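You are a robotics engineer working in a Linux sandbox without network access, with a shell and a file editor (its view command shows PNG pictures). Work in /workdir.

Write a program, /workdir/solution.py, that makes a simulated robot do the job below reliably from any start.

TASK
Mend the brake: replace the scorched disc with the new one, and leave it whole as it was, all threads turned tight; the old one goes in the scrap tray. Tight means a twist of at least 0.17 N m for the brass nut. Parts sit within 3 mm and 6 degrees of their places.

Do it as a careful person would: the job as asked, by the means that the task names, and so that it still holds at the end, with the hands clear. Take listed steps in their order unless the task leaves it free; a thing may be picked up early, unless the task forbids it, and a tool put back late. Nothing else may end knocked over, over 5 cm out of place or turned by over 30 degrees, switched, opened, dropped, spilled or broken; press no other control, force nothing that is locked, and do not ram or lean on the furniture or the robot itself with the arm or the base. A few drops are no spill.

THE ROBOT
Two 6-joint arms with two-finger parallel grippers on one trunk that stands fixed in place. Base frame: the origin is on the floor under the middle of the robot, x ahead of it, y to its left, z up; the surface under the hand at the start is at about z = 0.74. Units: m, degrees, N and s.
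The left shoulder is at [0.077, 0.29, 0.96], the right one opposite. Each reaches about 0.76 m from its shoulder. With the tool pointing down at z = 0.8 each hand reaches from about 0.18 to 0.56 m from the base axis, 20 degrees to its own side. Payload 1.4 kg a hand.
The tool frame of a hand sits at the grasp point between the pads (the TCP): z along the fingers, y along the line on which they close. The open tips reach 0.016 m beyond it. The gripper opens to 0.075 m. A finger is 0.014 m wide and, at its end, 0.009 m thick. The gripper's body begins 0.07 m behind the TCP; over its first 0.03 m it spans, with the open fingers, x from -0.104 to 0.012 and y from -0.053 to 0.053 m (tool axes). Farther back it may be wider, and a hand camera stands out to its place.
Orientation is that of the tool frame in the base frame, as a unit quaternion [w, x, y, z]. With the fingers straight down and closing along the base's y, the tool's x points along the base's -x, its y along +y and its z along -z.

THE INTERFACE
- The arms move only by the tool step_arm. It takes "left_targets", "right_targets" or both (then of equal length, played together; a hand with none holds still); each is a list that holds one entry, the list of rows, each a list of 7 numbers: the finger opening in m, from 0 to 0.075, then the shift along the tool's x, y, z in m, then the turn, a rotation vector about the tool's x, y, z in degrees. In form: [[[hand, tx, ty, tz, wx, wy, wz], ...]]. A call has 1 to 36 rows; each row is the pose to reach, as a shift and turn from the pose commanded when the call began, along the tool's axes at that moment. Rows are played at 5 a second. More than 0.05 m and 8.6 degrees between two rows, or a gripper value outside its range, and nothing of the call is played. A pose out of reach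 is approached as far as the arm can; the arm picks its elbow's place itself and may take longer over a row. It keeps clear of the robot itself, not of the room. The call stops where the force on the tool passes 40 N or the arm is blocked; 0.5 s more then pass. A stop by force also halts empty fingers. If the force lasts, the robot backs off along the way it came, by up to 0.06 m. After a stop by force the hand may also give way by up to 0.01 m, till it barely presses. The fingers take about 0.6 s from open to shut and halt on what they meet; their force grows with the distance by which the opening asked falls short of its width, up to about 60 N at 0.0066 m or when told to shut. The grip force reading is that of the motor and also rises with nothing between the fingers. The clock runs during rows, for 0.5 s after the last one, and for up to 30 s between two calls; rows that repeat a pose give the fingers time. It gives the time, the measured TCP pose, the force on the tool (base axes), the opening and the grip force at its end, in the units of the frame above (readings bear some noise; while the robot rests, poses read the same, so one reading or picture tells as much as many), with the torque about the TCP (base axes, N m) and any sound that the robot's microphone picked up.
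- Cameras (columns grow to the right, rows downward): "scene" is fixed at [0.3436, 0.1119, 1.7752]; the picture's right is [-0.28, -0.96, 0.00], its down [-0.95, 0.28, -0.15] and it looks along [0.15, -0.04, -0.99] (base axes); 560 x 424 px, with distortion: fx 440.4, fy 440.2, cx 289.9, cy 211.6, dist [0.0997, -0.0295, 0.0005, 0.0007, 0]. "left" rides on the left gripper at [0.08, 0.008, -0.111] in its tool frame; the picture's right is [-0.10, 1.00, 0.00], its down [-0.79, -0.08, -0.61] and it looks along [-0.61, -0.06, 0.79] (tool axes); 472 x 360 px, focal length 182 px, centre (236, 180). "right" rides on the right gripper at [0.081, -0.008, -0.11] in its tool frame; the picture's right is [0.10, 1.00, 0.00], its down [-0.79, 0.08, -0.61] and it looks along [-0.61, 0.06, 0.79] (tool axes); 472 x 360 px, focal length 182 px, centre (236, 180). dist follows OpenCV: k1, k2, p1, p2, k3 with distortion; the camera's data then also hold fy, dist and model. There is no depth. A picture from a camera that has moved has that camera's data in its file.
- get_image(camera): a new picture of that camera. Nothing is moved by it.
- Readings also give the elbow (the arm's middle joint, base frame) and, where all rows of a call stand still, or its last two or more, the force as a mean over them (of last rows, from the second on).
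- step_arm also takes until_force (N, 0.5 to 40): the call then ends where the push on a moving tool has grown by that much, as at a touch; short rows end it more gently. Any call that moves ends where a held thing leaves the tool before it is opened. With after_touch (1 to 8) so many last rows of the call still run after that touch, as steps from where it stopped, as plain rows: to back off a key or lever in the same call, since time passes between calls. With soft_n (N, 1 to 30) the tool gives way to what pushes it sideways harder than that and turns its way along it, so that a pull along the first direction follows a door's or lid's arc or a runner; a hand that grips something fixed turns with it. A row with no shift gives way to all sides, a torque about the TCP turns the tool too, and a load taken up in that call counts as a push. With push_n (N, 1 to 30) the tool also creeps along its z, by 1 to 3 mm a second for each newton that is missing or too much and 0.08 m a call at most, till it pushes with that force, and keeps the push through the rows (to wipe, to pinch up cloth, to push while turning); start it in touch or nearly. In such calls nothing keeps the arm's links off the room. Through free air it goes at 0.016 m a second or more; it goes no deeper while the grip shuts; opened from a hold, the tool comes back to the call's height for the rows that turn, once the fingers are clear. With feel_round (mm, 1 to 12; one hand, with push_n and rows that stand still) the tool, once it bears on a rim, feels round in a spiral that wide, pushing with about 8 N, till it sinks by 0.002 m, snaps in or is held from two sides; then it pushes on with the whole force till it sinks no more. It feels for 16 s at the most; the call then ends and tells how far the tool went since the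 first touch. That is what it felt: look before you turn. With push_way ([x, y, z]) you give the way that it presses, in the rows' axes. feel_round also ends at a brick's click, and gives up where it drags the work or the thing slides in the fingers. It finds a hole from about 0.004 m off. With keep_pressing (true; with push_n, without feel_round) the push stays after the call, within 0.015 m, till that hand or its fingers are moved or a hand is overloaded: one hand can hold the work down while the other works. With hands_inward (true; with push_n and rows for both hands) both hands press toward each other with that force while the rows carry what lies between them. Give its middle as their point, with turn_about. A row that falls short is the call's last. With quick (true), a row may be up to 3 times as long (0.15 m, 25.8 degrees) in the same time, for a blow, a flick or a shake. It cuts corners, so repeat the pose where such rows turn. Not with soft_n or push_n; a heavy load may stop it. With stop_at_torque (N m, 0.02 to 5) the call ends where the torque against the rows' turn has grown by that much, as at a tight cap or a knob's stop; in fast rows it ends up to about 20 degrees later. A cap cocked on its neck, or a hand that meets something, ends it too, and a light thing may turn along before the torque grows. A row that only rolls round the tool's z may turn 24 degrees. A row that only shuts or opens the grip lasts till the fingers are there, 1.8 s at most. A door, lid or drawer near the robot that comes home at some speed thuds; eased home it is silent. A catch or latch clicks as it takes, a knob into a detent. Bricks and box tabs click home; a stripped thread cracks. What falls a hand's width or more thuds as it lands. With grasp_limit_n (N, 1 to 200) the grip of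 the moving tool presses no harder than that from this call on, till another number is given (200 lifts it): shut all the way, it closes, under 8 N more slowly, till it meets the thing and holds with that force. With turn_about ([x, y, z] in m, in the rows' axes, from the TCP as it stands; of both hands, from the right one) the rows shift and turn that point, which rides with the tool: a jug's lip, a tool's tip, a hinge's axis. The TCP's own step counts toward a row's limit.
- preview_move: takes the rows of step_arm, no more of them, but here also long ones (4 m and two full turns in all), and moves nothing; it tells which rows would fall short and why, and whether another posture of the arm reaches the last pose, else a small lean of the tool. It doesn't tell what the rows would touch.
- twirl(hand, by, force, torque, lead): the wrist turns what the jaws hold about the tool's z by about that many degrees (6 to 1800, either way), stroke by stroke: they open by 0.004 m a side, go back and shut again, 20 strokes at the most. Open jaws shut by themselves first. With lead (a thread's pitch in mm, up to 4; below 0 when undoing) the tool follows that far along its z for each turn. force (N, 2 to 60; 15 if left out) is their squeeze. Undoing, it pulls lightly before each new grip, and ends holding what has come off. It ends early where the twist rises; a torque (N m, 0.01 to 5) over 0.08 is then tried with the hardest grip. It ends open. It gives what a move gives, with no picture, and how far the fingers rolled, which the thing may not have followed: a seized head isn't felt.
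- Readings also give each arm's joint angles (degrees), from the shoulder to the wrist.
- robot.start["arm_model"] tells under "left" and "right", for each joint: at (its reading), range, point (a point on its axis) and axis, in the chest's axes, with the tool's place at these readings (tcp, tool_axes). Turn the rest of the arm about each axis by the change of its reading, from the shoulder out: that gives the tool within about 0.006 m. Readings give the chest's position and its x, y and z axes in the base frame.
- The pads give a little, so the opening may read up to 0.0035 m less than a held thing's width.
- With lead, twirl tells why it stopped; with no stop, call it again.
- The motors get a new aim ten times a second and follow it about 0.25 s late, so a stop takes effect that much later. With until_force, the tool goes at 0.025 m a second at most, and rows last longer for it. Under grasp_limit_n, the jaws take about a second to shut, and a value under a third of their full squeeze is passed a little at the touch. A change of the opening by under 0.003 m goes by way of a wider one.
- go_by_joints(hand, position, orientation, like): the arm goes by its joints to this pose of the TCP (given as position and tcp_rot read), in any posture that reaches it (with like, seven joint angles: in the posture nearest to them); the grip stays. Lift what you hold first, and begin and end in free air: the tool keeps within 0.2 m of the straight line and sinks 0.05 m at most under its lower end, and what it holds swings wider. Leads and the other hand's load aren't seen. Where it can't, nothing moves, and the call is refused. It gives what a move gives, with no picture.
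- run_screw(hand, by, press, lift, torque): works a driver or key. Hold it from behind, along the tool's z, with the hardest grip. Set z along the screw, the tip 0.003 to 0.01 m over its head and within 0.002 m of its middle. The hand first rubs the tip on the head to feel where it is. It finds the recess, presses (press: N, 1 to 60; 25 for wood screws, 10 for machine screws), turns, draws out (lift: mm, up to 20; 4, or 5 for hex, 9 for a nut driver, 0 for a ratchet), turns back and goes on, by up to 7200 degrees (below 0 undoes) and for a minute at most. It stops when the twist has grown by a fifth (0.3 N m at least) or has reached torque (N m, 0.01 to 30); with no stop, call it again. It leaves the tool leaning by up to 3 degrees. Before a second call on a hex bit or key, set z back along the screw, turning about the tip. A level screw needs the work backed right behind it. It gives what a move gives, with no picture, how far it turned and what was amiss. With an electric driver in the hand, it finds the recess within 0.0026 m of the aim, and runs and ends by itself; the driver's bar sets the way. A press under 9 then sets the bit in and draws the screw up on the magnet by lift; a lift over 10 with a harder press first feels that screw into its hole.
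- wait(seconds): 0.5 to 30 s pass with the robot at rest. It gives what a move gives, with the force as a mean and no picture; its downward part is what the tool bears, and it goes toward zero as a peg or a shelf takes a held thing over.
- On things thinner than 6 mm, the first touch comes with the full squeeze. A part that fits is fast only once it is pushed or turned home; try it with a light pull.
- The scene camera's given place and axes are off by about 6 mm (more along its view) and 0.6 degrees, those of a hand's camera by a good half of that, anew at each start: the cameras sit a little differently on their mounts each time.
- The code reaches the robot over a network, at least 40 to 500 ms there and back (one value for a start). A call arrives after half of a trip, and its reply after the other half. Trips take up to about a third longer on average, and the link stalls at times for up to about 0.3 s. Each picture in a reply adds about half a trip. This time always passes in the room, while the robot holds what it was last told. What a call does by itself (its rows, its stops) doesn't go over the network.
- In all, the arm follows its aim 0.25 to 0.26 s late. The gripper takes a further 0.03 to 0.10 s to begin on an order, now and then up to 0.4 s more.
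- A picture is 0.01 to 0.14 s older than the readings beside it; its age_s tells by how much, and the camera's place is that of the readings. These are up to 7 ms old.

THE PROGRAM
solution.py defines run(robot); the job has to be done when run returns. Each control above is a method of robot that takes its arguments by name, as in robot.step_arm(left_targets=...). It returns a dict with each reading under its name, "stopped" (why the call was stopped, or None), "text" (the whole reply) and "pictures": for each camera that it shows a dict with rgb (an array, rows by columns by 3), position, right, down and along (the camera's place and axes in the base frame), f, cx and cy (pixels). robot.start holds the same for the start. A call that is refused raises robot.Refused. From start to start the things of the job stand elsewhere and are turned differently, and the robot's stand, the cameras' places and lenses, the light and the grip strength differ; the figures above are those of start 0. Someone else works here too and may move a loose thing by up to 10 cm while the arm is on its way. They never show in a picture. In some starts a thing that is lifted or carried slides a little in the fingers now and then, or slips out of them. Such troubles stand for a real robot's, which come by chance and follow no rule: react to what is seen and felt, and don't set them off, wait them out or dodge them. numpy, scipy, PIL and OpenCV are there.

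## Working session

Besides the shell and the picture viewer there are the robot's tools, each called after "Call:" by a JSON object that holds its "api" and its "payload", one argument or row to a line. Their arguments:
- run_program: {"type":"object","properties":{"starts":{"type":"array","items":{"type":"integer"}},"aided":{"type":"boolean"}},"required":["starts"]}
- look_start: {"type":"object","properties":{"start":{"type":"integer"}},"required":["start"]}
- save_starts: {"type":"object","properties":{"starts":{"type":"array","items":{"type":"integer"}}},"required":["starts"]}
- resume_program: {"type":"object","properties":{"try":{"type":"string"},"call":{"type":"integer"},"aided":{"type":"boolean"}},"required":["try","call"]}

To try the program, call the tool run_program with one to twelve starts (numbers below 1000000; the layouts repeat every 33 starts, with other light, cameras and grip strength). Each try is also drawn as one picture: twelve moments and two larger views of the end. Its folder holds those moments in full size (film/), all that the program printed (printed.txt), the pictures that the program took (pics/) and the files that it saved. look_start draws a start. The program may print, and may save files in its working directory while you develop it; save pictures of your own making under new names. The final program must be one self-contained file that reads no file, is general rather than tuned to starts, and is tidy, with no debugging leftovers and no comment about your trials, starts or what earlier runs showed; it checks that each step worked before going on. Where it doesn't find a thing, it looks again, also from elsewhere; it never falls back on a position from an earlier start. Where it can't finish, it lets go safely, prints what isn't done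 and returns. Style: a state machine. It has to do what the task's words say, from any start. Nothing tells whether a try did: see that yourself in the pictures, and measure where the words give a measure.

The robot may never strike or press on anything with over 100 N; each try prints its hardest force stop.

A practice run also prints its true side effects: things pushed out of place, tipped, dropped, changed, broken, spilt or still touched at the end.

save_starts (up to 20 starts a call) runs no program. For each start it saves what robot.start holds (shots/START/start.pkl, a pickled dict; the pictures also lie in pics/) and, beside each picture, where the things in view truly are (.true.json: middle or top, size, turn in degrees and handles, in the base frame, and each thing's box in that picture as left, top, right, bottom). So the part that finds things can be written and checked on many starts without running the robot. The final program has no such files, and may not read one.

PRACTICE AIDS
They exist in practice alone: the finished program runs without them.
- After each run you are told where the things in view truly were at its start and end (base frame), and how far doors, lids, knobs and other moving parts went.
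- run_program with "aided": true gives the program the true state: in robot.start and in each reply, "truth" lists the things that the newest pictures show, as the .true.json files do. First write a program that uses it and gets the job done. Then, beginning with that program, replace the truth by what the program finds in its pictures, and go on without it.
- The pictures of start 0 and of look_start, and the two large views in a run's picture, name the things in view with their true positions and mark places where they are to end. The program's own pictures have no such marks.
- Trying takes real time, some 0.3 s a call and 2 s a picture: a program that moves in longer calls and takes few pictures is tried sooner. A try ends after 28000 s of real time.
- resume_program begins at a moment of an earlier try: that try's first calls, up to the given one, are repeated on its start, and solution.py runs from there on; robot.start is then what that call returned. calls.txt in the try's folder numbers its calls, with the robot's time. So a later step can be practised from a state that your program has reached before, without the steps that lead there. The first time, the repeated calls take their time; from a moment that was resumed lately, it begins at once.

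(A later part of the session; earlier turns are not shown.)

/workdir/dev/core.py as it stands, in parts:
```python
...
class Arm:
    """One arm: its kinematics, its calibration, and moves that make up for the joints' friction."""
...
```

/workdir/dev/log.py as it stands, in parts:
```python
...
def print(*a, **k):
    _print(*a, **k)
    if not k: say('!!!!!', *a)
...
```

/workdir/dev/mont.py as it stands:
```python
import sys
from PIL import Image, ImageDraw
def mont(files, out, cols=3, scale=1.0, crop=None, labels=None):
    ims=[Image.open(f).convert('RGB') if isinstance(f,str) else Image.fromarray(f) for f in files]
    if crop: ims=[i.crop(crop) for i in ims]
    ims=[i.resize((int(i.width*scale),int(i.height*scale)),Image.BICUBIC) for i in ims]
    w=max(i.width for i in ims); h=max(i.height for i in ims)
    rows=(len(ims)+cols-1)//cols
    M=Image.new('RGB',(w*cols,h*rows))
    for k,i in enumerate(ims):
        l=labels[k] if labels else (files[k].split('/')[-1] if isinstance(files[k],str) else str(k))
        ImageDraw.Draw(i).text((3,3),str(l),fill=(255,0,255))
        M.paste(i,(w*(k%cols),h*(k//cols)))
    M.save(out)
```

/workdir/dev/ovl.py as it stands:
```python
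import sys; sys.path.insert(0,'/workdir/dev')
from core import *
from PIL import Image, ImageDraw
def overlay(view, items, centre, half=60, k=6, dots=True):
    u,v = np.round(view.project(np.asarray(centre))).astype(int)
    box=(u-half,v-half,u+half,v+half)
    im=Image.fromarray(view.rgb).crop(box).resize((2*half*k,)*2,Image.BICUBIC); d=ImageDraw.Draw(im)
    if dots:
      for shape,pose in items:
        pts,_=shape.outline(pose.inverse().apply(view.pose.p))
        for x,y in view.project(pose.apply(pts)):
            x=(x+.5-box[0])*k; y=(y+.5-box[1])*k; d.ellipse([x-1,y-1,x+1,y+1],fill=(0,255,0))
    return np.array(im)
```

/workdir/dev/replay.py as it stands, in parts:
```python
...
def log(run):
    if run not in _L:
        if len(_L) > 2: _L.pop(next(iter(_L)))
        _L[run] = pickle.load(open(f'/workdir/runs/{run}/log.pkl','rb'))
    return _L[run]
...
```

Call:
{"api": "run_program", "payload": {
  "starts": [133,136,138,139,148,155,156,161],
  "aided": true
}}

```text
start 133: the program ran to its end; ended at 2001 s after 811 calls; force stops 0; side effects: none; picture: runs/016_start133/film.png
truly, at the start (base frame, m): new disc middle [0.472, -0.062, 0.744], turned 179.0 degrees; end plate middle [0.505, 0.06, 0.788], turned -90.0 degrees; brass nut middle [0.544, 0.06, 0.798], turned -90.0 degrees; brass nut middle [0.486, 0.094, 0.798], turned -90.0 degrees; brass nut middle [0.486, 0.026, 0.798], turned -90.0 degrees; scrap tray top [0.478, -0.222, 0.744], turned -82.0 degrees; brake body middle [0.505, 0.06, 0.767], turned -90.0 degrees; scrap tray middle [0.478, -0.222, 0.754], turned -82.0 degrees; steel cycloid disc middle [0.434, -0.499, 0.744], turned -55.0 degrees
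truly, at the end (base frame, m): end plate middle [0.499, 0.084, 0.788], turned -61.0 degrees; brass nut middle [0.533, 0.103, 0.798], turned -31.0 degrees; brass nut middle [0.466, 0.104, 0.798], turned -78.0 degrees; brass nut middle [0.499, 0.045, 0.798], turned -29.0 degrees; scorched disc middle [0.477, -0.222, 0.748], turned -103.0 degrees; scrap tray top [0.478, -0.222, 0.744], turned -82.0 degrees; steel cycloid disc middle [0.434, -0.499, 0.744], turned -55.0 degrees; bronze cycloid disc middle [0.434, -0.599, 0.744], turned -75.0 degrees; output flange middle [0.535, -0.48, 0.769], turned -80.0 degrees; brake body middle [0.499, 0.084, 0.767], turned -61.0 degrees; scrap tray middle [0.478, -0.222, 0.754], turned -82.0 degrees; eccentric cam middle [0.525, -0.55, 0.744], turned 20.0 degrees; eccentric cam middle [0.525, -0.61, 0.744], turned -50.0 degrees
truly, parts that move: door lever turns from 0 (shut) to 40 (open) degrees: -0 at the start, -0 to -0 on the way, -0 at the end
unscrew: the fingers do not come round the nut
unscrew: the fingers do not come round the nut
unscrew: the brake is not where it was
tighten: a nut did not come tight
The brake is mended.

start 136: the program ran to its end; ended at 869 s after 337 calls; force stops 0; side effects: none; picture: runs/016_start136/film.png
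truly, at the start (base frame, m): new disc middle [0.475, 0.186, 0.744], turned 154.0 degrees; end plate middle [0.505, 0.06, 0.788], turned -90.0 degrees; brass nut middle [0.544, 0.06, 0.798], turned -90.0 degrees; brass nut middle [0.486, 0.094, 0.798], turned -90.0 degrees; brass nut middle [0.486, 0.026, 0.798], turned -90.0 degrees; scrap tray top [0.516, -0.119, 0.744], turned -113.0 degrees; brake body middle [0.505, 0.06, 0.767], turned -90.0 degrees; scrap tray middle [0.516, -0.119, 0.754], turned -113.0 degrees
truly, at the end (base frame, m): new disc middle [0.475, 0.186, 0.744], turned 154.0 degrees; end plate middle [0.397, 0.254, 0.749], turned -37.0 degrees; retaining collar middle [0.424, 0.136, 0.745], turned -54.0 degrees; brass nut middle [0.548, 0.176, 0.753], turned -74.0 degrees; brass nut middle [0.537, 0.231, 0.753], turned -135.0 degrees; brass nut middle [0.479, 0.266, 0.753], turned -127.0 degrees; scorched disc middle [0.519, -0.116, 0.748], turned -77.0 degrees; scrap tray top [0.517, -0.116, 0.744], turned -114.0 degrees; steel cycloid disc middle [0.434, -0.499, 0.744], turned -55.0 degrees; output flange middle [0.535, -0.48, 0.769], turned -80.0 degrees; bronze cycloid disc middle [0.434, -0.599, 0.744], turned -75.0 degrees; eccentric cam middle [0.525, -0.55, 0.744], turned 20.0 degrees; eccentric cam middle [0.525, -0.61, 0.744], turned -50.0 degrees; reducer cover middle [0.64, -0.57, 0.75], turned -86.0 degrees; reducer base middle [0.495, -0.75, 0.761], turned -90.0 degrees; scrap tray middle [0.517, -0.116, 0.754], turned -114.0 degrees
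scrap: the scorched disc is not where it was
scrap: the scorched disc is not where it was
scrap: the scorched disc is not where it was
scrap: the scorched disc is not where it was
scrap: the scorched disc is not where it was
scrap: the scorched disc is not where it was

start 138: the program ran to its end; ended at 1765 s after 750 calls; force stops 0; side effects: none; picture: runs/016_start138/film.png
truly, at the start (base frame, m): new disc middle [0.618, -0.083, 0.744], turned 139.0 degrees; end plate middle [0.505, 0.11, 0.788], turned -90.0 degrees; brass nut middle [0.544, 0.11, 0.798], turned -90.0 degrees; brass nut middle [0.486, 0.144, 0.798], turned -90.0 degrees; brass nut middle [0.486, 0.076, 0.798], turned -90.0 degrees; scrap tray top [0.444, -0.05, 0.744], turned 25.0 degrees; scrap tray middle [0.444, -0.05, 0.754], turned 25.0 degrees; brake body middle [0.505, 0.11, 0.767], turned -90.0 degrees
truly, at the end (base frame, m): end plate middle [0.498, 0.13, 0.788], turned -63.0 degrees; brass nut middle [0.533, 0.148, 0.798], turned -35.0 degrees; brass nut middle [0.465, 0.151, 0.798], turned -76.0 degrees; brass nut middle [0.497, 0.091, 0.798], turned -72.0 degrees; scorched disc middle [0.446, -0.046, 0.748], turned -72.0 degrees; scrap tray top [0.444, -0.05, 0.744], turned 25.0 degrees; steel cycloid disc middle [0.434, -0.449, 0.744], turned -55.0 degrees; bronze cycloid disc middle [0.435, -0.549, 0.744], turned -75.0 degrees; brake body middle [0.498, 0.13, 0.767], turned -62.0 degrees; output flange middle [0.535, -0.43, 0.769], turned -80.0 degrees; eccentric cam middle [0.525, -0.5, 0.744], turned 20.0 degrees; eccentric cam middle [0.525, -0.56, 0.744], turned -50.0 degrees
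truly, parts that move: door lever turns from 0 (shut) to 40 (open) degrees: -0 at the start, -0 to -0 on the way, -0 at the end
start: a nut does not take the thread
run_down: the fingers do not come round the nut
tighten: a nut did not come tight
The brake is mended.

start 139: the program ran to its end; ended at 1058 s after 345 calls; force stops 0; side effects: none; picture: runs/016_start139/film.png
truly, at the start (base frame, m): new disc middle [0.431, -0.027, 0.744], turned 50.0 degrees; end plate middle [0.505, 0.11, 0.788], turned -90.0 degrees; brass nut middle [0.544, 0.11, 0.798], turned -90.0 degrees; brass nut middle [0.486, 0.144, 0.798], turned -90.0 degrees; brass nut middle [0.486, 0.076, 0.798], turned -90.0 degrees; scrap tray top [0.528, -0.162, 0.744], turned 162.0 degrees; brake body middle [0.505, 0.11, 0.767], turned -90.0 degrees; scrap tray middle [0.528, -0.162, 0.754], turned 162.0 degrees; steel cycloid disc middle [0.434, -0.449, 0.744], turned -55.0 degrees; output flange middle [0.535, -0.43, 0.769], turned -80.0 degrees
truly, at the end (base frame, m): new disc middle [0.431, -0.027, 0.744], turned 50.0 degrees; end plate middle [0.402, 0.198, 0.749], turned -46.0 degrees; retaining collar middle [0.488, 0.325, 0.745], turned -26.0 degrees; brass nut middle [0.512, 0.276, 0.753], turned -104.0 degrees; brass nut middle [0.44, 0.28, 0.753], turned -135.0 degrees; brass nut middle [0.475, 0.238, 0.753], turned 20.0 degrees; scorched disc middle [0.386, 0.11, 0.744], turned -59.0 degrees; scrap tray top [0.528, -0.162, 0.744], turned 162.0 degrees; brake body middle [0.506, 0.11, 0.767], turned -91.0 degrees; scrap tray middle [0.528, -0.162, 0.754], turned 162.0 degrees; brake leaflet middle [0.847, 0.144, 0.873], turned -83.0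 degrees
scrap: the scorched disc is not where it was
scrap: the scorched disc is not where it was
scrap: the scorched disc is not where it was
scrap: the scorched disc is not where it was
scrap: the scorched disc is not where it was
scrap: the scorched disc is not where it was

start 148: the program ran to its end; ended at 1988 s after 815 calls; force stops 0; side effects: none; picture: runs/016_start148/film.png
truly, at the start (base frame, m): new disc middle [0.64, 0.056, 0.744], turned -151.0 degrees; end plate middle [0.555, 0.16, 0.788], turned -90.0 degrees; brass nut middle [0.594, 0.16, 0.798], turned -90.0 degrees; brass nut middle [0.535, 0.194, 0.798], turned -90.0 degrees; brass nut middle [0.535, 0.126, 0.798], turned -90.0 degrees; scrap tray top [0.541, -0.152, 0.744], turned -72.0 degrees; scrap tray middle [0.541, -0.152, 0.754], turned -72.0 degrees; brake body middle [0.555, 0.16, 0.767], turned -90.0 degrees
truly, at the end (base frame, m): end plate middle [0.542, 0.198, 0.788], turned -44.0 degrees; brass nut middle [0.569, 0.226, 0.798], turned 42.0 degrees; brass nut middle [0.504, 0.208, 0.798], turned -79.0 degrees; brass nut middle [0.552, 0.16, 0.798], turned -31.0 degrees; scorched disc middle [0.541, -0.153, 0.748], turned -86.0 degrees; scrap tray top [0.541, -0.152, 0.744], turned -72.0 degrees; bronze cycloid disc middle [0.485, -0.499, 0.744], turned -75.0 degrees; brake body middle [0.542, 0.198, 0.767], turned -44.0 degrees; output flange middle [0.585, -0.38, 0.769], turned -80.0 degrees; eccentric cam middle [0.575, -0.51, 0.744], turned -50.0 degrees
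truly, parts that move: door lever turns from 0 (shut) to 40 (open) degrees: -0 at the start, -0 to -0 on the way, -0 at the end
unscrew: the fingers do not come round the nut
unscrew: the fingers do not come round the nut
run_down: the fingers do not come round the nut
run_down: the brake is not where it was
tighten: a nut did not come tight
The brake is mended.

start 155: the program ran to its end; ended at 2124 s after 917 calls; force stops 0; side effects: none; picture: runs/016_start155/film.png
truly, at the start (base frame, m): new disc middle [0.475, -0.017, 0.744], turned -156.0 degrees; end plate middle [0.555, 0.11, 0.788], turned -90.0 degrees; brass nut middle [0.594, 0.11, 0.798], turned -90.0 degrees; brass nut middle [0.536, 0.144, 0.798], turned -90.0 degrees; brass nut middle [0.536, 0.076, 0.798], turned -90.0 degrees; scrap tray top [0.582, -0.203, 0.744], turned -82.0 degrees; brake body middle [0.555, 0.11, 0.767], turned -90.0 degrees; scrap tray middle [0.582, -0.203, 0.754], turned -82.0 degrees
truly, at the end (base frame, m): end plate middle [0.548, 0.136, 0.788], turned -63.0 degrees; brass nut middle [0.583, 0.154, 0.798], turned -60.0 degrees; brass nut middle [0.516, 0.157, 0.798], turned -2.0 degrees; brass nut middle [0.546, 0.097, 0.798], turned -47.0 degrees; scorched disc middle [0.584, -0.202, 0.748], turned -103.0 degrees; scrap tray top [0.582, -0.203, 0.744], turned -82.0 degrees; steel cycloid disc middle [0.484, -0.449, 0.744], turned -55.0 degrees; bronze cycloid disc middle [0.485, -0.549, 0.744], turned -75.0 degrees; brake body middle [0.548, 0.136, 0.767], turned -63.0 degrees; output flange middle [0.585, -0.43, 0.769], turned -80.0 degrees; eccentric cam middle [0.575, -0.5, 0.744], turned 20.0 degrees; eccentric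 cam middle [0.575, -0.56, 0.744], turned -50.0 degrees
scrap: the scorched disc is not where it was
fit: the new disc does not go on
tighten: a nut did not come tight
The brake is mended.

start 156: the program ran to its end; ended at 1682 s after 680 calls; force stops 0; side effects: none; picture: runs/016_start156/film.png
truly, at the start (base frame, m): new disc middle [0.693, 0.056, 0.744], turned -101.0 degrees; end plate middle [0.505, 0.11, 0.788], turned -90.0 degrees; brass nut middle [0.544, 0.11, 0.798], turned -90.0 degrees; brass nut middle [0.486, 0.144, 0.798], turned -90.0 degrees; brass nut middle [0.486, 0.076, 0.798], turned -90.0 degrees; scrap tray top [0.62, -0.067, 0.744], turned -103.0 degrees; brake body middle [0.505, 0.11, 0.767], turned -90.0 degrees; door lever middle [0.139, 0.572, 1.021], turned to -0.0 degrees (shut 0.0, open 40.0); scrap tray middle [0.62, -0.067, 0.754], turned -103.0 degrees
truly, at the end (base frame, m): end plate middle [0.504, 0.116, 0.788], turned -83.0 degrees; brass nut middle [0.543, 0.121, 0.798], turned -35.0 degrees; brass nut middle [0.481, 0.147, 0.798], turned -78.0 degrees; brass nut middle [0.489, 0.08, 0.798], turned -76.0 degrees; scorched disc middle [0.619, -0.066, 0.748], turned -86.0 degrees; scrap tray top [0.62, -0.067, 0.744], turned -103.0 degrees; door lever middle [0.139, 0.572, 1.021], turned to -0.0 degrees (shut 0.0, open 40.0); steel cycloid disc middle [0.434, -0.449, 0.744], turned -55.0 degrees; bronze cycloid disc middle [0.435, -0.549, 0.744], turned -75.0 degrees; brake body middle [0.504, 0.116, 0.767], turned -83.0 degrees; output flange middle [0.535, -0.43, 0.769], turned -80.0 degrees; eccentric cam middle [0.525, -0.5, 0.744], turned 20.0 degrees; eccentric cam middle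 [0.525, -0.56, 0.744], turned -50.0 degrees
truly, parts that move: door lever turns from 0 (shut) to 40 (open) degrees: -0 at the start, -0 to -0 on the way, -0 at the end
tighten: a nut did not come tight
The brake is mended.

start 161: the program ran to its end; ended at 1440 s after 566 calls; force stops 0; side effects: brake nut on the floor; picture: runs/016_start161/film.png
truly, at the start (base frame, m): new disc middle [0.561, 0.056, 0.744], turned 152.0 degrees; end plate middle [0.555, 0.21, 0.788], turned -90.0 degrees; brass nut middle [0.594, 0.21, 0.798], turned -90.0 degrees; brass nut middle [0.536, 0.244, 0.798], turned -90.0 degrees; brass nut middle [0.536, 0.176, 0.798], turned -90.0 degrees; scrap tray top [0.601, -0.064, 0.744], turned -101.0 degrees; brake body middle [0.555, 0.21, 0.767], turned -90.0 degrees; scrap tray middle [0.601, -0.064, 0.754], turned -101.0 degrees
truly, at the end (base frame, m): end plate middle [0.531, 0.201, 0.788], turned 123.0 degrees; brass nut middle [0.566, 0.183, 0.798], turned -165.0 degrees; brass nut middle [0.386, 0.507, 0.752], turned -41.0 degrees; scorched disc middle [0.601, -0.064, 0.748], turned 29.0 degrees; scrap tray top [0.601, -0.064, 0.744], turned -101.0 degrees; brake body middle [0.531, 0.201, 0.767], turned 123.0 degrees; scrap tray middle [0.601, -0.064, 0.754], turned -101.0 degrees; brake leaflet middle [0.806, 0.298, 0.873], turned -97.0 degrees; bronze cycloid disc middle [0.485, -0.449, 0.744], turned -75.0 degrees; steel cycloid disc middle [0.484, -0.349, 0.744], turned -55.0 degrees; output flange middle [0.585, -0.33, 0.769], turned -80.0 degrees; reducer base middle [0.545, -0.6, 0.761], turned -90.0 degrees
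truly, parts that move: door lever turns from 0 (shut) to 40 (open) degrees: -0 at the start, -0 to -0 on the way, -0 at the end
unscrew: the brake is not where it was
put_away: the table is not bare where the nut was to go
put_away: the table is not bare where the nut was to go
put_away: the table is not bare where the nut was to go
start: the nut is not where it was
start: the nut is not where it was
```

```bash
cd /workdir && for s in 133 138 148 155 156 161; do echo "== $s"; grep -E "=====|!!!!!| B [0-9]" runs/016_start$s/dev.txt | sed -E 's/.*( B [0-9]+ [0-9]+ [0-9]+ y-?[0-9]+).*/\1/; s/ real.*//; s/ =====//' | awk '{printf "%s;", $0}' | cut -c1-1900; echo; done
```

```text
== 133
-1 calibrate brake; B 505 60 767 y-90;17 map brake;25 unscrew nut; B 505 60 767 y-90; B 504 60 767 y-92;103 unscrew nut; B 504 60 767 y-92;151 !!!!! unscrew: the fingers do not come round the nut;152 unscrew nut;173 unscrew nut; B 504 60 767 y-92;231 !!!!! unscrew: the fingers do not come round the nut;232 unscrew nut; B 504 61 767 y-92; B 505 61 767 y-92; B 505 60 767 y-93;266 !!!!! unscrew: the brake is not where it was;267 put_away nut;275 search brake;277 take_off end plate;296 take_off collar; B 505 61 767 y-93;316 scrap scorched disc;334 scrap scorched disc;369 fit new disc; B 505 61 767 y-93;409 fit collar; B 505 61 767 y-93;434 fit end plate;460 start nut;485 run_down nut; B 505 62 767 y-90; B 505 64 767 y-89; B 504 67 767 y-84; B 503 69 767 y-82; B 503 70 767 y-81; B 503 72 767 y-77; B 502 75 767 y-73; B 502 77 767 y-70; B 501 78 767 y-69; B 501 80 767 y-66; B 500 82 767 y-64; B 500 84 767 y-61; B 499 84 767 y-61;579 start nut; B 500 84 767 y-61;605 run_down nut; B 500 84 767 y-61;653 start nut;679 run_down nut; B 499 84 767 y-61; B 499 84 767 y-61;758 tighten nut;767 tighten nut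;777 !!!!! tighten: a nut did not come tight;778 run_down nut;787 tighten nut;797 tighten nut;808 inspect brake;810 finish brake;811 !!!!! The brake is mended.;

== 138
-1 calibrate brake; B 505 110 767 y-90;17 map brake;25 unscrew nut; B 505 110 767 y-90;78 unscrew nut; B 505 110 767 y-90;129 unscrew nut; B 505 110 767 y-90; B 505 110 767 y-90;208 take_off end plate; B 505 110 767 y-90;227 take_off collar;247 scrap scorched disc;267 fit new disc; B 505 110 767 y-90;345 fit collar; B 505 110 767 y-90;369 fit end plate;393 start nut; B 505 110 767 y-90;446 !!!!! start: a nut does not take the thread;447 put_away nut; B 505 110 767 y-90;455 start nut;475 run_down nut; B 505 111 767 y-89; B 504 116 767 y-81; B 503 118 767 y-79; B 502 121 767 y-75; B 500 125 767 y-68; B 499 130 767 y-62;515 !!!!! run_down: the fingers do not come round the nut;516 run_down nut;557 start nut; B 499 130 767 y-62;583 run_down nut; B 498 130 767 y-62;628 start nut; B 498 130 767 y-62;654 run_down nut; B 498 130 767 y-62;699 tighten nut;708 tighten nut;718 !!!!! tighten: a nut did not come tight;719 run_down nut;728 tighten nut; B 498 130 767 y-62;737 tighten nut;747 inspect brake;749 finish brake;750 !!!!! The brake is mended.;

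== 148
-1 calibrate brake; B 555 160 767 y-90;17 map brake;25 unscrew nut;43 !!!!! unscrew: the fingers do not come round the nut;44 unscrew nut; B 555 160 767 y-90; B 555 160 767 y-91;106 unscrew nut; B 555 160 767 y-90; B 555 160 767 y-90;163 unscrew nut; B 555 160 767 y-91; B 556 160 767 y-91;240 !!!!! unscrew: the fingers do not come round the nut;241 unscrew nut; B 556 160 767 y-91; B 556 160 767 y-92;265 take_off end plate;285 take_off collar; B 556 160 767 y-92;303 scrap scorched disc;322 scrap scorched disc;356 fit new disc; B 556 160 767 y-92;402 fit collar; B 556 160 767 y-92;446 fit end plate;469 start nut; B 556 160 767 y-92;492 run_down nut; B 556 160 767 y-91; B 556 161 767 y-90; B 556 162 767 y-90; B 556 162 767 y-89; B 555 164 767 y-86;516 !!!!! run_down: the fingers do not come round the nut;517 run_down nut; B 555 167 767 y-83; B 554 169 767 y-80; B 554 169 767 y-79; B 554 176 767 y-76;543 !!!!! run_down: the brake is not where it was;544 search brake;546 run_down nut; B 552 180 767 y-70; B 550 185 767 y-63; B 547 191 767 y-55; B 545 194 767 y-50; B 544 197 767 y-46; B 542 198 767 y-43; B 542 198 767 y-44;600 start nut;619 run_down nut; B 542 198 767 y-44;665 start nut; B 542 198 767 y-44;687 run_down nut; B 542 198 767 y-44; B 542 198 767 y-44;763 tighten nut;773 !!!!! tighten: a nut did not come tight;774 run_down nut;784 tighten nut;794 tighten nut;803 tighten nut;812 inspect brake;814 finish brake;815 !!!!! The brake is mended.;

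== 155
-1 calibrate brake; B 555 110 767 y-90;17 map brake;25 unscrew nut; B 555 109 767 y-90; B 555 109 767 y-91;108 unscrew nut; B 555 110 767 y-91; B 555 110 767 y-90; B 555 109 767 y-90;169 unscrew nut; B 555 110 767 y-90; B 555 110 767 y-91; B 555 110 767 y-90; B 555 110 767 y-91;274 take_off end plate;293 take_off collar;311 scrap scorched disc;330 scrap scorched disc; B 555 110 767 y-91;357 !!!!! scrap: the scorched disc is not where it was;358 search scorched disc;361 scrap scorched disc;381 fit new disc; B 555 110 767 y-91; B 555 110 767 y-91;477 !!!!! fit: the new disc does not go on;478 put_away new disc;488 fit new disc;512 fit collar; B 555 110 767 y-91;536 fit end plate;561 start nut; B 555 110 767 y-91;584 run_down nut; B 555 112 767 y-88; B 555 116 767 y-86; B 555 116 767 y-85; B 555 117 767 y-83; B 554 123 767 y-77; B 554 124 767 y-76; B 554 125 767 y-76; B 553 128 767 y-72; B 552 131 767 y-68; B 552 132 767 y-67; B 552 133 767 y-66; B 551 135 767 y-63; B 550 136 767 y-61;681 start nut;706 run_down nut; B 550 136 767 y-61;756 start nut;781 run_down nut; B 549 136 767 y-62; B 549 136 767 y-63; B 548 136 767 y-63;862 tighten nut;874 tighten nut;885 !!!!! tighten: a nut did not come tight;886 run_down nut;895 tighten nut;904 tighten nut;914 inspect brake;916 finish brake;917 !!!!! The brake is mended.;

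== 156
-1 calibrate brake; B 505 110 767 y-90;17 map brake;25 unscrew nut; B 505 110 767 y-90;78 unscrew nut; B 505 110 767 y-90;130 unscrew nut; B 505 110 767 y-90; B 505 110 767 y-90;211 take_off end plate;230 take_off collar;249 scrap scorched disc; B 505 110 767 y-90;267 scrap scorched disc;303 fit new disc; B 505 110 767 y-90;348 fit collar;369 fit end plate; B 505 110 767 y-90;392 start nut;413 run_down nut; B 505 111 767 y-89; B 505 112 767 y-87; B 505 113 767 y-86; B 505 115 767 y-84; B 505 115 767 y-83; B 505 116 767 y-82; B 505 116 767 y-83;486 start nut;510 run_down nut; B 505 116 767 y-83; B 505 116 767 y-82;555 start nut;582 run_down nut; B 504 116 767 y-82; B 504 116 767 y-82;629 tighten nut;638 tighten nut;647 tighten nut;658 !!!!! tighten: a nut did not come tight;659 run_down nut; B 504 116 767 y-83;668 tighten nut;677 inspect brake;679 finish brake;680 !!!!! The brake is mended.;

== 161
-1 calibrate brake; B 555 210 767 y-90;17 map brake;25 unscrew nut; B 555 210 767 y-90;77 unscrew nut; B 555 210 767 y-90;130 unscrew nut; B 555 210 767 y-90; B 555 210 767 y-89; B 555 210 767 y-90; B 548 209 775 y-82;206 !!!!! unscrew: the brake is not where it was;207 put_away nut; B 482 329 767 y23; B 567 313 767 y-12; B 500 369 768 y28;213 !!!!! put_away: the table is not bare where the nut was to go;214 put_away nut; B 486 303 767 y135; B 480 435 770 y-47; B 466 301 768 y162;220 !!!!! put_away: the table is not bare where the nut was to go;221 put_away nut; B 447 278 768 y161; B 563 340 776 y-47; B 531 202 767 y124;227 !!!!! put_away: the table is not bare where the nut was to go;228 put_away nut;239 search brake;241 take_off end plate;261 take_off collar; B 531 202 767 y124;281 scrap scorched disc;301 scrap scorched disc; B 531 202 767 y124;337 fit new disc; B 531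 202 767 y124;401 fit collar;427 fit end plate; B 531 202 767 y124;453 start nut;477 run_down nut; B 532 201 767 y124; B 531 201 767 y123;554 start nut;556 !!!!! start: the nut is not where it was;557 search nut;559 start nut;563 !!!!! start: the nut is not where it was; B 531 201 767 y123;
```

```bash
cd /workdir && cat dev/seg.sh; dev/seg.sh 016_start161 194 207 200; echo; dev/seg.sh 016_start133 478 503 200
```

```text
#!/bin/sh
# seg.sh run from to
awk -v a=$2 -v b=$3 '$1>=a && $1<=b' /workdir/runs/$1/dev.txt | sed 's/  */ /g; s/\[ /[/g; s/ \]/]/g; s/ t [0-9.]* l / /; s/held-gripped/hg/' | cut -c1-${4:-190}
194 truth N 594 211 803 y-80 | B 555 210 767 y-89
194 see brake ok q [0.6] 542.1 216.1 740.5 y-0.2 t0.5
194 sits nut q 0.76 rise 5.0 tilt 0.0 count 5.1
195 trim<stand_round [581.7 224. 822.5] y-79 [1.5 0.8 2. -0. -0.4 0.1] F [0.6, 0.2, 2.3] Mz 0.04 op 0.044 0.1 
196 stroke<undo [578. 212.1 821.3] y61 [-0. 2.2 0.3 0.1 0.1 -0.3] F [-9.2, 3.8, 0.6] Mz -0.06 op 0.0233 25.3 
197 stand_round<undo [578.1 223.9 819.5] y-79 [-2. 0.7 -1.5 0. 0.7 -0.] F [-9.7, -1.6, -0.2] Mz 0.07 op 0.0437 0.1 
198 truth N 594 211 804 y60 | B 555 210 767 y-90
198 see brake ok q [0.62] 541.2 216.1 740.6 y-0.2 t0.6
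198 sits nut q 0.80 rise 5.5 tilt 0.0 count 5.5
199 stroke<undo [577.7 211.6 820.4] y61 [0.4 1.6 -1. -0. 0.1 -0.2] F [-8.2, 4.2, 0.1] Mz -0.07 op 0.0231 25.1 
200 grip<undo<unscrew [577.7 211.6 820.5] y61 F [-8.4, 4.1, 0.8] Mz -0.05 op 0.023 31.4 
201 comes_off<undo [575.8 210.2 826.7] y61 [-1.9 -1.4 -0.7 -0.7 0.4 0.4] F [-9.2, 2.9, -10.2] Mz -0.05 op 0.023 31.2 
202 comes_off<undo [576. 210.1 827.3] y61 [-1.7 -1.5 -4.2 -0.7 0.4 0.3] F [-1.6, 1.7, -9.6] Mz 0.05 op 0.023 30.8 
203 comes_off<undo [575.8 210.1 827.3] y61 [-1.9 -1.5 -8.2 -0.7 0.4 0.3] F [-4.2, 1.4, -9.7] Mz 0.02 op 0.023 31.8 
204 comes_off<undo [575.3 210.1 827.5] y61 [-2.4 -1.5 -12. -0.7 0.5 0.3] F [-4.2, 2.3, -10.9] Mz 0.07 op 0.023 31.9 
205 withdraw<undo [564.6 206.9 840.] y61 [-10.7 -3.2 -14.3 -1.3 2.9 -0.2] F [-0.3, 1.7, -9.9] Mz -0.01 op 0.0232 33.2 rise 25.2
206 truth P 545 205 796 y-82 t14 | N 580 207 818 y-162 t14 | B 548 209 775 y-82 t14 | T 601 -64 754 y-101
206 load nut q [0.47] 567.2 211.5 811.1 y0.1 t4.0 hg [1.7 0.8 0.6 -0.1 -0. 0.]
206 see brake FAILED q [0.16 0.17 0.17] 541.2 216.1 740.6 y-0.2 t0.6
206 !!!!! unscrew: the brake is not where it was
207 withdraw<recover [563.6 207.5 840.5] y61 [-1. 0.6 -13.4 -0.1 0.2 0.1] F [0.2, 0.6, -10.6] Mz -0.03 op 0.0232 32.6 rise 26.3
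207 ===== put_away nut real 925

478 trim<aim_at_seat [546.3 64.1 828.5] y39 [-1.1 0.3 -0.8 0.1 0.2 -0.1] F [-5.8, 3.5, -0.6] Mz 0.04 op 0.0229 32.7 rise 10.7
479 trim<aim_at_seat [546.2 64. 827.] y40 [-1.2 0.2 -2.3 0.1 0.2 0.1] F [-7.1, 5.9, 0.0] Mz -0.01 op 0.0229 32.1 rise 9.2
480 trim<aim_at_seat [552.9 59.8 836.2] y40 [5.5 -4. 6.9 -1. -1.2 0.2] F [-1.6, 0.8, -1.7] Mz -0.01 op 0.0229 32.2 rise 18.5
481 start<start [547.5 62.8 822.6] y39 [0.1 -1. -1.2 0. 0. -0.1] F [0.7, -1.3, 5.6] Mz 0.05 op 0.0229 32.4 rise 4.8
482 start<start [551.6 72.9 821.5] y-91 [-0.2 -0.9 -2.3 0.7 0.1 -0.1] F [-9.5, 1.9, 2.9] Mz 0.01 op 0.0229 32.1 rise 3.6
483 comes_off<start [551.5 70.1 824.2] y-91 [-0.1 -2.9 -4.3 -0.2 -0.3 -0.3] F [-3.3, 0.6, -7.0] Mz 0.01 op 0.0229 31.7 rise 6.4
484 comes_off<start [551.3 72.7 822.] y-91 [-0.2 -0.2 0.5 0.1 -0.2 -0.1] F [1.8, 0.4, 2.1] Mz 0.0 op 0.0229 31.7 rise 4.1
485 grip<let_go<start [550.1 73.2 821.6] y-91 F [-3.5, 0.7, 1.9] Mz 0.0 op 0.0366 0.1 rise 3.7
485 ===== run_down nut real 1503
486 stand_round<run_down [544.9 62.2 821.4] y35 [-1.1 -1.4 -0.7 -0.2 -0.1 -0.1] F [-7.4, 6.5, -0.9] Mz -0.03 op 0.0437 0.2 
487 truth D 505 63 774 y150 | P 504 63 788 y-90 | N 544 62 804 y-167 | O 477 -222 748 y-103 | B 505 62 767 y-90
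487 see brake ok q [0.58] 513.1 70.3 740.9 y-1.0 t0.4
487 sits nut q 0.79 rise 5.6 tilt 0.0 count 5.6
488 trim<stand_round [545. 63.2 821.8] y35 [-1.1 -1.9 -0. 0. -0. -0.2] F [-5.0, 3.4, 0.6] Mz 0.06 op 0.0437 0.0 
489 grip<grip_checked<run_down [544.7 64.2 821.7] y34 F [-6.0, 2.9, 0.2] Mz 0.0 op 0.0225 22.9 
490 stroke<run_down [551.1 78.6 820.9] y-85 [-0.4 2.2 -0.6 0.9 -0.1 0.1] F [-9.0, 2.2, 0.1] Mz 0.07 op 0.0226 22.1 
491 stand_round<run_down [547.1 63. 825.5] y35 [1. -2.1 4. -0.3 -0.3 -0.] F [-6.5, 5.6, 0.1] Mz -0.04 op 0.0438 0.1 
492 truth D 505 64 774 y152 | P 504 64 788 y-89 | N 544 64 804 y75 | N 472 190 753 y-60 | B 505 64 767 y-89
492 see brake ok q [0.59] 512.9 71.3 740.8 y0.3 t0.3
492 sits nut q 0.79 rise 5.3 tilt 0.0 count 5.3
493 trim<stand_round [546.8 64.3 825.4] y34 [0.9 -2.8 4. -0.1 -0.2 -0.3] F [7.5, -5.5, -0.2] Mz 0.03 op 0.0438 0.1 
494 trim<stand_round [547.5 65.9 824.6] y35 [1.6 -1.2 3.2 -0.3 -0.3 0.2] F [7.3, -5.1, 0.3] Mz -0.04 op 0.0438 0.1 
495 trim<stand_round [546.5 66.5 824.1] y35 [0.6 -0.6 2.7 -0.3 -0.4 0.2] F [6.7, -5.2, -0.4] Mz 0.05 op 0.0438 0.0 
496 grip<grip_checked<run_down [546. 67.4 824.2] y35 F [5.7, -5.3, 0.2] Mz 0.05 op 0.0231 21.5 
497 stroke<run_down [551.2 77.3 822.3] y-86 [-0.1 -1. 1.2 0.2 -0.3 -0.4] F [-9.2, 1.3, -0.1] Mz 0.09 op 0.0231 21.6 
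498 stand_round<run_down [545.4 67.1 819.8] y35 [-0.5 0.1 -1.3 0.1 0.2 0.1] F [-7.2, 5.6, -0.5] Mz -0.02 op 0.0439 0.2 
499 truth N 544 64 803 y-46 | N 512 229 753 y-135 | T 478 -222 754 y-82
499 see brake ok q [0.58] 512.7 71.4 740.9 y0.4 t0.3
499 sits nut q 0.79 rise 4.9 tilt 0.0 count 5.0
500 grip<grip_checked<run_down [545.9 67.2 819.9] y35 F [-1.6, 0.8, 1.0] Mz -0.02 op 0.023 21.7 
501 stroke<run_down [550. 82.5 819.2] y-85 [-1.1 4.1 -1.7 1.3 0.2 0.1] F [-8.3, 2.7, -0.5] Mz 0.02 op 0.023 21.9 
502 stand_round<run_down [546.8 65.5 821.8] y35 [1.1 -1.6 1. -0.3 -0.3 -0.1] F [-3.1, 4.6, 0.0] Mz 0.0 op 0.0439 0.0 
503 truth D 504 67 774 y156 | P 504 67 788 y-85 | N 543 71 803 y-165 | B 504 67 767 y-84
503 see brake ok q [0.58] 512.1 74.6 740.9 y5.0 t0.3
503 sits nut q 0.79 rise 4.6 tilt 0.0 count 4.6
```

```bash
cd /workdir && cat dev/t_lag4.py; sed -n 1,40p dev/replay.py
```

```text
from replay import *
def series(run):
    L=log(run); A=ck(run).left
    class R: start=L[0][2]
    A.link=Link(R); A.offsets=np.zeros(6); A.sag=0
    q=A.read(); C=A.chain(q); c=q.copy(); out=[]
    lines={}
    for l in open(f'/workdir/runs/{run}/dev.txt'):
        w=l.split()
        if len(w)>3 and w[2]=='t' and w[0].isdigit(): lines[int(w[0])]=w[1]
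    for i,(n,kw,o) in enumerate(L):
        if n!='step_arm' or 'left_targets' not in kw: continue
        A.link.readings=o; qn=A.read(); cs=[c]; bad=False
        for r in kw['left_targets'][0]:
            P=C@Pose(r[1:4],turn(r[4:])); s=A.solve(P,cs[-1]); cs.append(cs[-1] if s is None else s); bad|=s is None
        C=P; c=cs[-1]
        flag=o['stopped'] or ('reach' in o['text'].lower() and 'reach') or (bad and 'bad')
        if o['stopped']: C=A.chain(qn); c=qn.copy()
        out.append(dict(i=i,q0=q,q=qn,cs=np.array(cs),flag=flag,who=lines.get(i,''),ff=o['left_finger_force'],J=A.chain(qn,True)[1],text=o['text'] if flag else '')); q=qn
    return out
for run in sys.argv[1:]:
    pickle.dump(series(run),open('/tmp/seq_%s.pkl'%run,'wb'))
"""Views of a logged run with the calibration of its last checkpoint."""
import sys, pickle, glob; sys.path.insert(0,'/workdir/dev')
import core
from core import *
from ovl import overlay
from mont import mont
np.set_printoptions(precision=4, suppress=True, linewidth=200)
class _In(pickle.Unpickler):
    def persistent_load(self, pid): return None if pid == 'Link()' else getattr(core, pid)
def ck(run, n=None):
    ns = sorted(int(f.split('ck_')[1][:-4]) for f in glob.glob(f'/workdir/runs/{run}/ck_*.pkl'))
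    k = max(x for x in ns if n is None or x <= n)
    return _In(open(f'/workdir/runs/{run}/ck_{k}.pkl','rb')).load()[0]
_L = {}
def log(run):
    if run not in _L:
        if len(_L) > 2: _L.pop(next(iter(_L)))
        _L[run] = pickle.load(open(f'/workdir/runs/{run}/log.pkl','rb'))
    return _L[run]
def view(run, i):
    L = log(run); name, kw, o = L[i]; assert name == 'get_image', name
    side = kw['camera']; A = getattr(ck(run), side)
    class R: start = L[0][2]
    A.link = Link(R); A.link.readings = next(L[j][2] for j in range(i, -1, -1) if 'left_position' in L[j][2])
    A.q = A.read(); A.slack = np.zeros(6)
    v = View(o['pictures'][side], A.tool() @ A.mount, A.gain); v.cover_gripper(A.mount, A.width())
    v.rgb, v.truth, v.tool, v.i, v.arm = o['pictures'][side]['rgb'], o.get('truth'), A.tool(), i, A
    return v
def shots(run, a=0, b=10**9): return [i for i, e in enumerate(log(run)) if e[0] == 'get_image' and a <= i <= b]
def true(v, name): return [t for t in v.truth if t['name'] == name and 'centre' in t]
```

```bash
cd /workdir/dev && export OMP_NUM_THREADS=1 && python3 t_lag4.py 016_start133 016_start161 && cat > t_seq.py <<'EOF'
import sys, pickle, numpy as np
np.set_printoptions(precision=2, suppress=True, linewidth=220, floatmode='fixed')
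run, a, b = sys.argv[1], int(sys.argv[2]), int(sys.argv[3])
for e in pickle.load(open('/tmp/seq_%s.pkl' % run, 'rb')):
    if a <= e['i'] <= b: print(e['i'], e['who'][:10].ljust(10), len(e['cs']) - 1, 'q', e['q'], 'dq', e['q'] - e['q0'], 'c-q', e['cs'][-1] - e['q'], e['flag'] or '')
EOF
python3 t_seq.py 016_start133 474 502; python3 t_seq.py 016_start161 196 205
```

```text
475 trim<appro 3 q [ 33.36  59.03  49.92  58.41 125.61  65.30] dq [-0.45 -1.14  1.62 -1.00  0.31 -0.40] c-q [-0.29 -1.35 -0.48 -0.02  1.27 -0.43] 
476 aim_at_sea 7 q [ 33.29  59.99  52.10  55.61 125.70  65.60] dq [-0.07  0.96  2.18 -2.80  0.10  0.30] c-q [-0.38  1.57 -0.10 -0.43  1.15  0.35] 
478 trim<aim_a 3 q [ 33.24  60.21  51.91  55.71 125.69  65.30] dq [-0.05  0.22 -0.19  0.10 -0.02 -0.30] c-q [-0.36  1.71 -1.58  0.82  0.89 -0.47] 
479 trim<aim_a 3 q [ 33.26  60.50  51.68  55.88 125.71  65.60] dq [ 0.01  0.29 -0.23  0.17  0.03  0.30] c-q [-0.19  1.57 -1.74  0.77  0.85  0.32] 
480 trim<aim_a 3 q [ 33.20  60.45  49.93  55.90 125.59  65.60] dq [-0.05 -0.05 -1.75  0.03 -0.12 -0.00] c-q [-0.16 -2.03  0.07 -0.75  0.97 -0.78] 
481 start<star 11 q [ 33.29  60.92  51.94  54.83 125.70  65.29] dq [ 0.09  0.47  2.01 -1.07  0.11 -0.31] c-q [-0.27  2.06  1.24 -0.08 -0.23 -0.44] 
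482 start<star 21 q [ 17.31  60.90  51.99  55.09  49.90 -71.20] dq [ -15.98   -0.02    0.06    0.26  -75.81 -136.50] c-q [-0.45  1.68  0.37  0.60  0.05 -0.43] 
483 comes_off< 4 q [ 17.58  60.71  51.82  55.12  49.81 -71.20] dq [ 0.27 -0.19 -0.17  0.03 -0.09  0.00] c-q [-0.42 -2.81 -1.95  1.44 -0.48 -0.44] 
484 comes_off< 3 q [ 17.38  60.72  52.21  54.99  50.01 -71.30] dq [-0.21  0.01  0.39 -0.12  0.20 -0.10] c-q [-0.38  1.32  0.34  0.66  0.56 -0.33] 
485 grip<let_g 1 q [ 17.37  60.80  52.10  55.41  50.01 -71.30] dq [-0.01  0.07 -0.10  0.41 -0.00  0.00] c-q [-0.37  1.24  0.44  0.25  0.57 -0.33] 
486 stand_roun 23 q [ 31.13  60.32  51.32  55.31 116.19  59.40] dq [ 13.76  -0.48  -0.79  -0.10  66.18 130.70] c-q [ 0.33  1.63 -1.84  1.06  0.98  0.50] 
488 trim<stand 3 q [ 30.77  60.30  51.29  55.39 116.31  59.20] dq [-0.36 -0.02 -0.03  0.08  0.12 -0.20] c-q [-0.45  1.30 -1.71  1.09  0.94 -0.58] 
489 grip<grip_ 1 q [ 30.77  60.35  51.22  55.60 116.51  59.00] dq [-0.00  0.05 -0.07  0.21  0.20 -0.20] c-q [-0.45  1.25 -1.64  0.89  0.74 -0.37] 
490 stroke<run 20 q [ 19.43  60.43  51.03  55.91  59.42 -64.50] dq [ -11.34    0.08   -0.19    0.32  -57.08 -123.50] c-q [-0.25  1.27 -1.63  0.60 -1.34 -0.48] 
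491 stand_roun 23 q [ 30.95  60.22  50.63  55.73 116.22  59.29] dq [ 11.52  -0.21  -0.39  -0.18  56.79 123.79] c-q [ 0.31  1.51 -1.00  0.33  0.94  0.43] 
493 trim<stand 3 q [ 30.56  60.02  51.03  55.53 116.21  58.89] dq [-0.39 -0.20  0.40 -0.20 -0.00 -0.40] c-q [-0.43 -2.00  1.51 -1.35  0.89 -0.49] 
494 trim<stand 3 q [ 30.36  59.99  51.30  55.31 116.21  59.20] dq [-0.19 -0.04  0.27 -0.22  0.00  0.30] c-q [-0.39 -2.07  1.68 -1.50  0.88  0.31] 
495 trim<stand 3 q [ 30.36  59.41  52.52  54.52 116.21  59.20] dq [-0.00 -0.57  1.22 -0.79 -0.00 -0.00] c-q [-0.22 -1.56  0.52 -0.75  0.88 -0.79] 
496 grip<grip_ 1 q [ 30.35  59.31  52.71  54.51 116.32  58.90] dq [-0.01 -0.11  0.19 -0.01  0.10 -0.30] c-q [-0.21 -1.45  0.33 -0.75  0.78 -0.49] 
497 stroke<run 20 q [ 19.35  60.22  51.29  55.68  58.72 -65.01] dq [ -10.99    0.91   -1.42    1.17  -57.60 -123.90] c-q [-0.39  1.31 -0.88  0.39 -0.67 -0.22] 
498 stand_roun 23 q [ 30.70  60.21  51.89  55.08 116.30  59.10] dq [ 11.35  -0.01   0.60  -0.60  57.58 124.11] c-q [ 0.36  1.11 -0.68  0.17  0.83  0.40] 
500 grip<grip_ 1 q [ 30.70  60.21  51.92  54.93 116.40  59.10] dq [-0.00 -0.00  0.04 -0.15  0.10 -0.01] c-q [ 0.37  1.11 -0.71  0.33  0.72  0.41] 
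501 stroke<run 20 q [ 19.17  60.28  51.61  56.02  59.71 -64.90] dq [ -11.53    0.07   -0.32    1.09  -56.69 -123.99] c-q [-0.23  1.03 -0.92 -0.16 -1.68 -0.36] 
502 stand_roun 23 q [ 30.71  59.90  52.11  54.51 116.10  59.00] dq [ 11.54  -0.38   0.50  -1.51  56.39 123.90] c-q [ 0.34  1.06 -0.72  0.60  1.01  0.48] 
196 stroke<und 23 q [ 15.16  60.78  49.52  57.84 119.21  76.89] dq [ 12.10   0.00   0.25   0.15  61.91 146.89] c-q [ 0.53  1.83 -1.53  1.04  0.54  1.16] 
197 stand_roun 25 q [  2.77  61.35  48.77  58.80  57.30 -70.10] dq [ -12.39    0.57   -0.75    0.95  -61.91 -146.99] c-q [-0.27  1.51 -0.98  0.14 -0.84 -0.42] 
199 stroke<und 24 q [ 15.19  60.88  49.49  57.90 119.10  77.10] dq [ 12.42  -0.46   0.72  -0.89  61.80 147.20] c-q [ 0.52  1.38 -1.03  0.68  0.66  0.98] 
200 grip<undo< 1 q [ 15.21  60.92  49.42  58.01 119.20  77.40] dq [ 0.02  0.03 -0.08  0.11  0.09  0.30] c-q [ 0.50  1.35 -0.96  0.57  0.56  0.68] 
201 comes_off< 3 q [ 15.18  60.68  48.27  59.88 118.51  77.90] dq [-0.03 -0.24 -1.14  1.87 -0.69  0.50] c-q [ 0.33 -2.51 -1.18 -0.30  1.58  0.09] 
202 comes_off< 3 q [ 15.19  60.64  48.22  59.90 118.50  77.90] dq [ 0.01 -0.03 -0.05  0.02 -0.01 -0.00] c-q [ 0.29 -2.61 -1.78  0.47  1.59 -1.01] 
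203 comes_off< 3 q [ 15.17  60.60  48.29  59.88 118.41  77.80] dq [-0.03 -0.04  0.06 -0.02 -0.09 -0.10] c-q [ 0.31 -2.69 -2.53  1.29  1.68 -0.91] 
204 comes_off< 3 q [ 15.18  60.56  48.30  60.02 118.41  77.80] dq [ 0.02 -0.04  0.01  0.14 -0.00 -0.01] c-q [ 0.33 -2.74 -3.26  1.97  1.68 -0.91] 
205 withdraw<u 6 q [ 15.19  60.38  45.31  65.62 116.41  77.80] dq [ 0.00 -0.18 -2.99  5.60 -2.00 -0.00] c-q [ 0.29 -3.02 -3.09  0.59  2.53 -0.55] 
```

```bash
cd /workdir/dev && export OMP_NUM_THREADS=1 && cat > t_seq.py <<'EOF'
from replay import *
np.set_printoptions(precision=2, suppress=True, linewidth=220, floatmode='fixed')
run, a, b = sys.argv[1], int(sys.argv[2]), int(sys.argv[3]); L = log(run)
for e in pickle.load(open('/tmp/seq_%s.pkl' % run, 'rb')):
    if a <= e['i'] <= b:
        o = L[e['i']][2]; J = e['J'].copy(); J[:3] = np.degrees(J[:3])
        tau = -J.T @ np.r_[o['left_wrist_force'], o['left_moment']]
        print(e['i'], e['who'][:6].ljust(6), 'el %.1f' % e['q'][2], 'c-q', e['cs'][-1] - e['q'], 'tau/k', np.degrees(tau / Arm.STIFFNESS), e['flag'] or '')
EOF
python3 t_seq.py 016_start133 475 497; python3 t_seq.py 016_start161 199 205
```

```text
475 trim<a el 49.9 c-q [-0.29 -1.35 -0.48 -0.02  1.27 -0.43] tau/k [-0.93  0.63  1.62 12.27  2.61 -2.35] 
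476 aim_at el 52.1 c-q [-0.38  1.57 -0.10 -0.43  1.15  0.35] tau/k [-0.13  0.25  0.04 -1.02  0.44  0.38] 
478 trim<a el 51.9 c-q [-0.36  1.71 -1.58  0.82  0.89 -0.47] tau/k [ 0.24 -0.84 -1.38 -8.77  0.01  1.19] 
479 trim<a el 51.7 c-q [-0.19  1.57 -1.74  0.77  0.85  0.32] tau/k [  0.81  -0.87  -1.72 -11.85  -1.49   2.11] 
480 trim<a el 49.9 c-q [-0.16 -2.03  0.07 -0.75  0.97 -0.78] tau/k [-0.01 -0.77 -0.66 -2.54  1.01  0.27] 
481 start< el 51.9 c-q [-0.27  2.06  1.24 -0.08 -0.23 -0.44] tau/k [-0.29  2.09  1.28  1.95 -1.18 -0.11] 
482 start< el 52.0 c-q [-0.45  1.68  0.37  0.60  0.05 -0.43] tau/k [ -0.90   0.15  -1.22 -11.67   2.43  -2.22] 
483 comes_ el 51.8 c-q [-0.42 -2.81 -1.95  1.44 -0.48 -0.44] tau/k [-0.34 -2.85 -2.00 -5.27 -1.71 -0.70] 
484 comes_ el 52.2 c-q [-0.38  1.32  0.34  0.66  0.56 -0.33] tau/k [0.44 0.89 0.70 2.20 0.36 0.19] 
485 grip<l el 52.1 c-q [-0.37  1.24  0.44  0.25  0.57 -0.33] tau/k [-0.33  0.38 -0.26 -3.95  1.82 -0.76] 
486 stand_ el 51.3 c-q [ 0.33  1.63 -1.84  1.06  0.98  0.50] tau/k [  0.91  -1.28  -2.04 -13.12  -1.51   2.30] 
488 trim<s el 51.3 c-q [-0.45  1.30 -1.71  1.09  0.94 -0.58] tau/k [ 0.35 -0.36 -1.02 -7.82 -0.34  0.85] 
489 grip<g el 51.2 c-q [-0.45  1.25 -1.64  0.89  0.74 -0.37] tau/k [-0.03 -0.57 -1.22 -8.76  0.19  1.29] 
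490 stroke el 51.0 c-q [-0.25  1.27 -1.63  0.60 -1.34 -0.48] tau/k [ -0.63  -0.81  -1.69 -11.88   0.90  -2.21] 
491 stand_ el 50.6 c-q [ 0.31  1.51 -1.00  0.33  0.94  0.43] tau/k [  0.77  -0.78  -1.59 -11.37  -1.63   2.16] 
493 trim<s el 51.0 c-q [-0.43 -2.00  1.51 -1.35  0.89 -0.49] tau/k [-0.59  0.83  1.74 12.47  1.90 -2.38] 
494 trim<s el 51.3 c-q [-0.39 -2.07  1.68 -1.50  0.88  0.31] tau/k [-0.55  0.97  1.77 12.01  1.49 -1.87] 
495 trim<s el 52.5 c-q [-0.22 -1.56  0.52 -0.75  0.88 -0.79] tau/k [-0.62  0.67  1.54 11.18  1.77 -2.22] 
496 grip<g el 52.7 c-q [-0.21 -1.45  0.33 -0.75  0.78 -0.49] tau/k [-0.82  0.82  1.52 10.28  1.78 -2.06] 
497 stroke el 51.3 c-q [-0.39  1.31 -0.88  0.39 -0.67 -0.22] tau/k [ -0.97  -0.87  -1.71 -11.74   1.68  -2.36] 
199 stroke el 49.5 c-q [ 0.52  1.38 -1.03  0.68  0.66  0.98] tau/k [  0.97  -0.83  -1.68 -12.08  -2.13   2.57] 
200 grip<u el 49.4 c-q [ 0.50  1.35 -0.96  0.57  0.56  0.68] tau/k [  0.93  -0.65  -1.62 -12.62  -2.18   2.72] 
201 comes_ el 48.3 c-q [ 0.33 -2.51 -1.18 -0.30  1.58  0.09] tau/k [  0.40  -4.52  -3.73 -13.94   1.54   2.23] 
202 comes_ el 48.2 c-q [ 0.29 -2.61 -1.78  0.47  1.59 -1.01] tau/k [ 0.57 -3.57 -2.17 -3.33  0.88 -0.17] 
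203 comes_ el 48.3 c-q [ 0.31 -2.69 -2.53  1.29  1.68 -0.91] tau/k [ 0.24 -3.80 -2.62 -6.40  1.61  0.43] 
204 comes_ el 48.3 c-q [ 0.33 -2.74 -3.26  1.97  1.68 -0.91] tau/k [ 0.62 -4.23 -2.87 -6.66  0.98  0.17] 
205 withdr el 45.3 c-q [ 0.29 -3.02 -3.09  0.59  2.53 -0.55] tau/k [ 0.60 -3.45 -1.89 -0.78  1.39 -0.48] 
```

```bash
cd /workdir/dev && export OMP_NUM_THREADS=1 && (python3 t_lag4.py 016_start138 016_start148 016_start136 & python3 t_lag4.py 016_start155 016_start156 016_start139; wait) && cat > t_el.py <<'EOF'
import pickle, glob, numpy as np
np.set_printoptions(precision=2, suppress=True, linewidth=220, floatmode='fixed')
R = []
for f in glob.glob('/tmp/seq_016*.pkl'):
    ok = True
    for e in pickle.load(open(f, 'rb')):
        if e['flag']: break
        if e['ff'] > 5 and not e['who'].startswith(('withdraw','carry','approach','trim','aim')): continue
        if e['who'].startswith(('grip', 'take', 'set_down', 'ease')): continue
        R.append((e['q'][2], e['q'][2] - e['q0'][2], *(e['cs'][-1] - e['q']), e['cs'][-1][2] - e['cs'][0][2]))
R = np.array(R)
for lo, hi in ((30,44),(44,48),(48,52),(52,56),(56,60),(60,66),(66,74),(74,84),(84,120)):
    for sg in (-1, 1):
        m = (R[:, 0] > lo) & (R[:, 0] <= hi) & (R[:, 4] * sg > 0.3)
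        if m.sum() > 2: print(lo, hi, sg, m.sum(), 'elbow c-q pct', np.percentile(R[m, 4] * sg, [10, 50, 90, 100]), end='   |   ')
    print()
EOF
python3 t_el.py
```

```text
30 44 -1 5 elbow c-q pct [0.78 0.85 1.59 1.60]   |   
44 48 -1 36 elbow c-q pct [0.56 1.06 1.79 4.03]   |   44 48 1 17 elbow c-q pct [0.40 0.58 1.31 1.48]   |   
48 52 -1 247 elbow c-q pct [0.54 1.07 1.74 2.80]   |   48 52 1 81 elbow c-q pct [0.37 0.72 1.50 1.80]   |   
52 56 -1 90 elbow c-q pct [0.66 1.25 1.74 2.34]   |   52 56 1 27 elbow c-q pct [0.34 0.54 1.28 1.83]   |   
56 60 -1 35 elbow c-q pct [0.40 1.00 1.46 1.88]   |   56 60 1 11 elbow c-q pct [0.48 0.87 1.51 1.72]   |   
60 66 -1 88 elbow c-q pct [0.62 1.14 1.69 2.28]   |   60 66 1 35 elbow c-q pct [0.46 0.76 1.27 1.90]   |   
66 74 -1 109 elbow c-q pct [0.52 1.17 1.54 2.29]   |   66 74 1 41 elbow c-q pct [0.46 0.85 1.31 1.53]   |   
74 84 -1 70 elbow c-q pct [0.75 1.11 1.44 2.03]   |   74 84 1 38 elbow c-q pct [0.40 0.78 1.22 1.41]   |   
84 120 -1 74 elbow c-q pct [0.82 1.16 1.55 2.07]   |   84 120 1 86 elbow c-q pct [0.43 0.64 0.98 1.62]   |   
```

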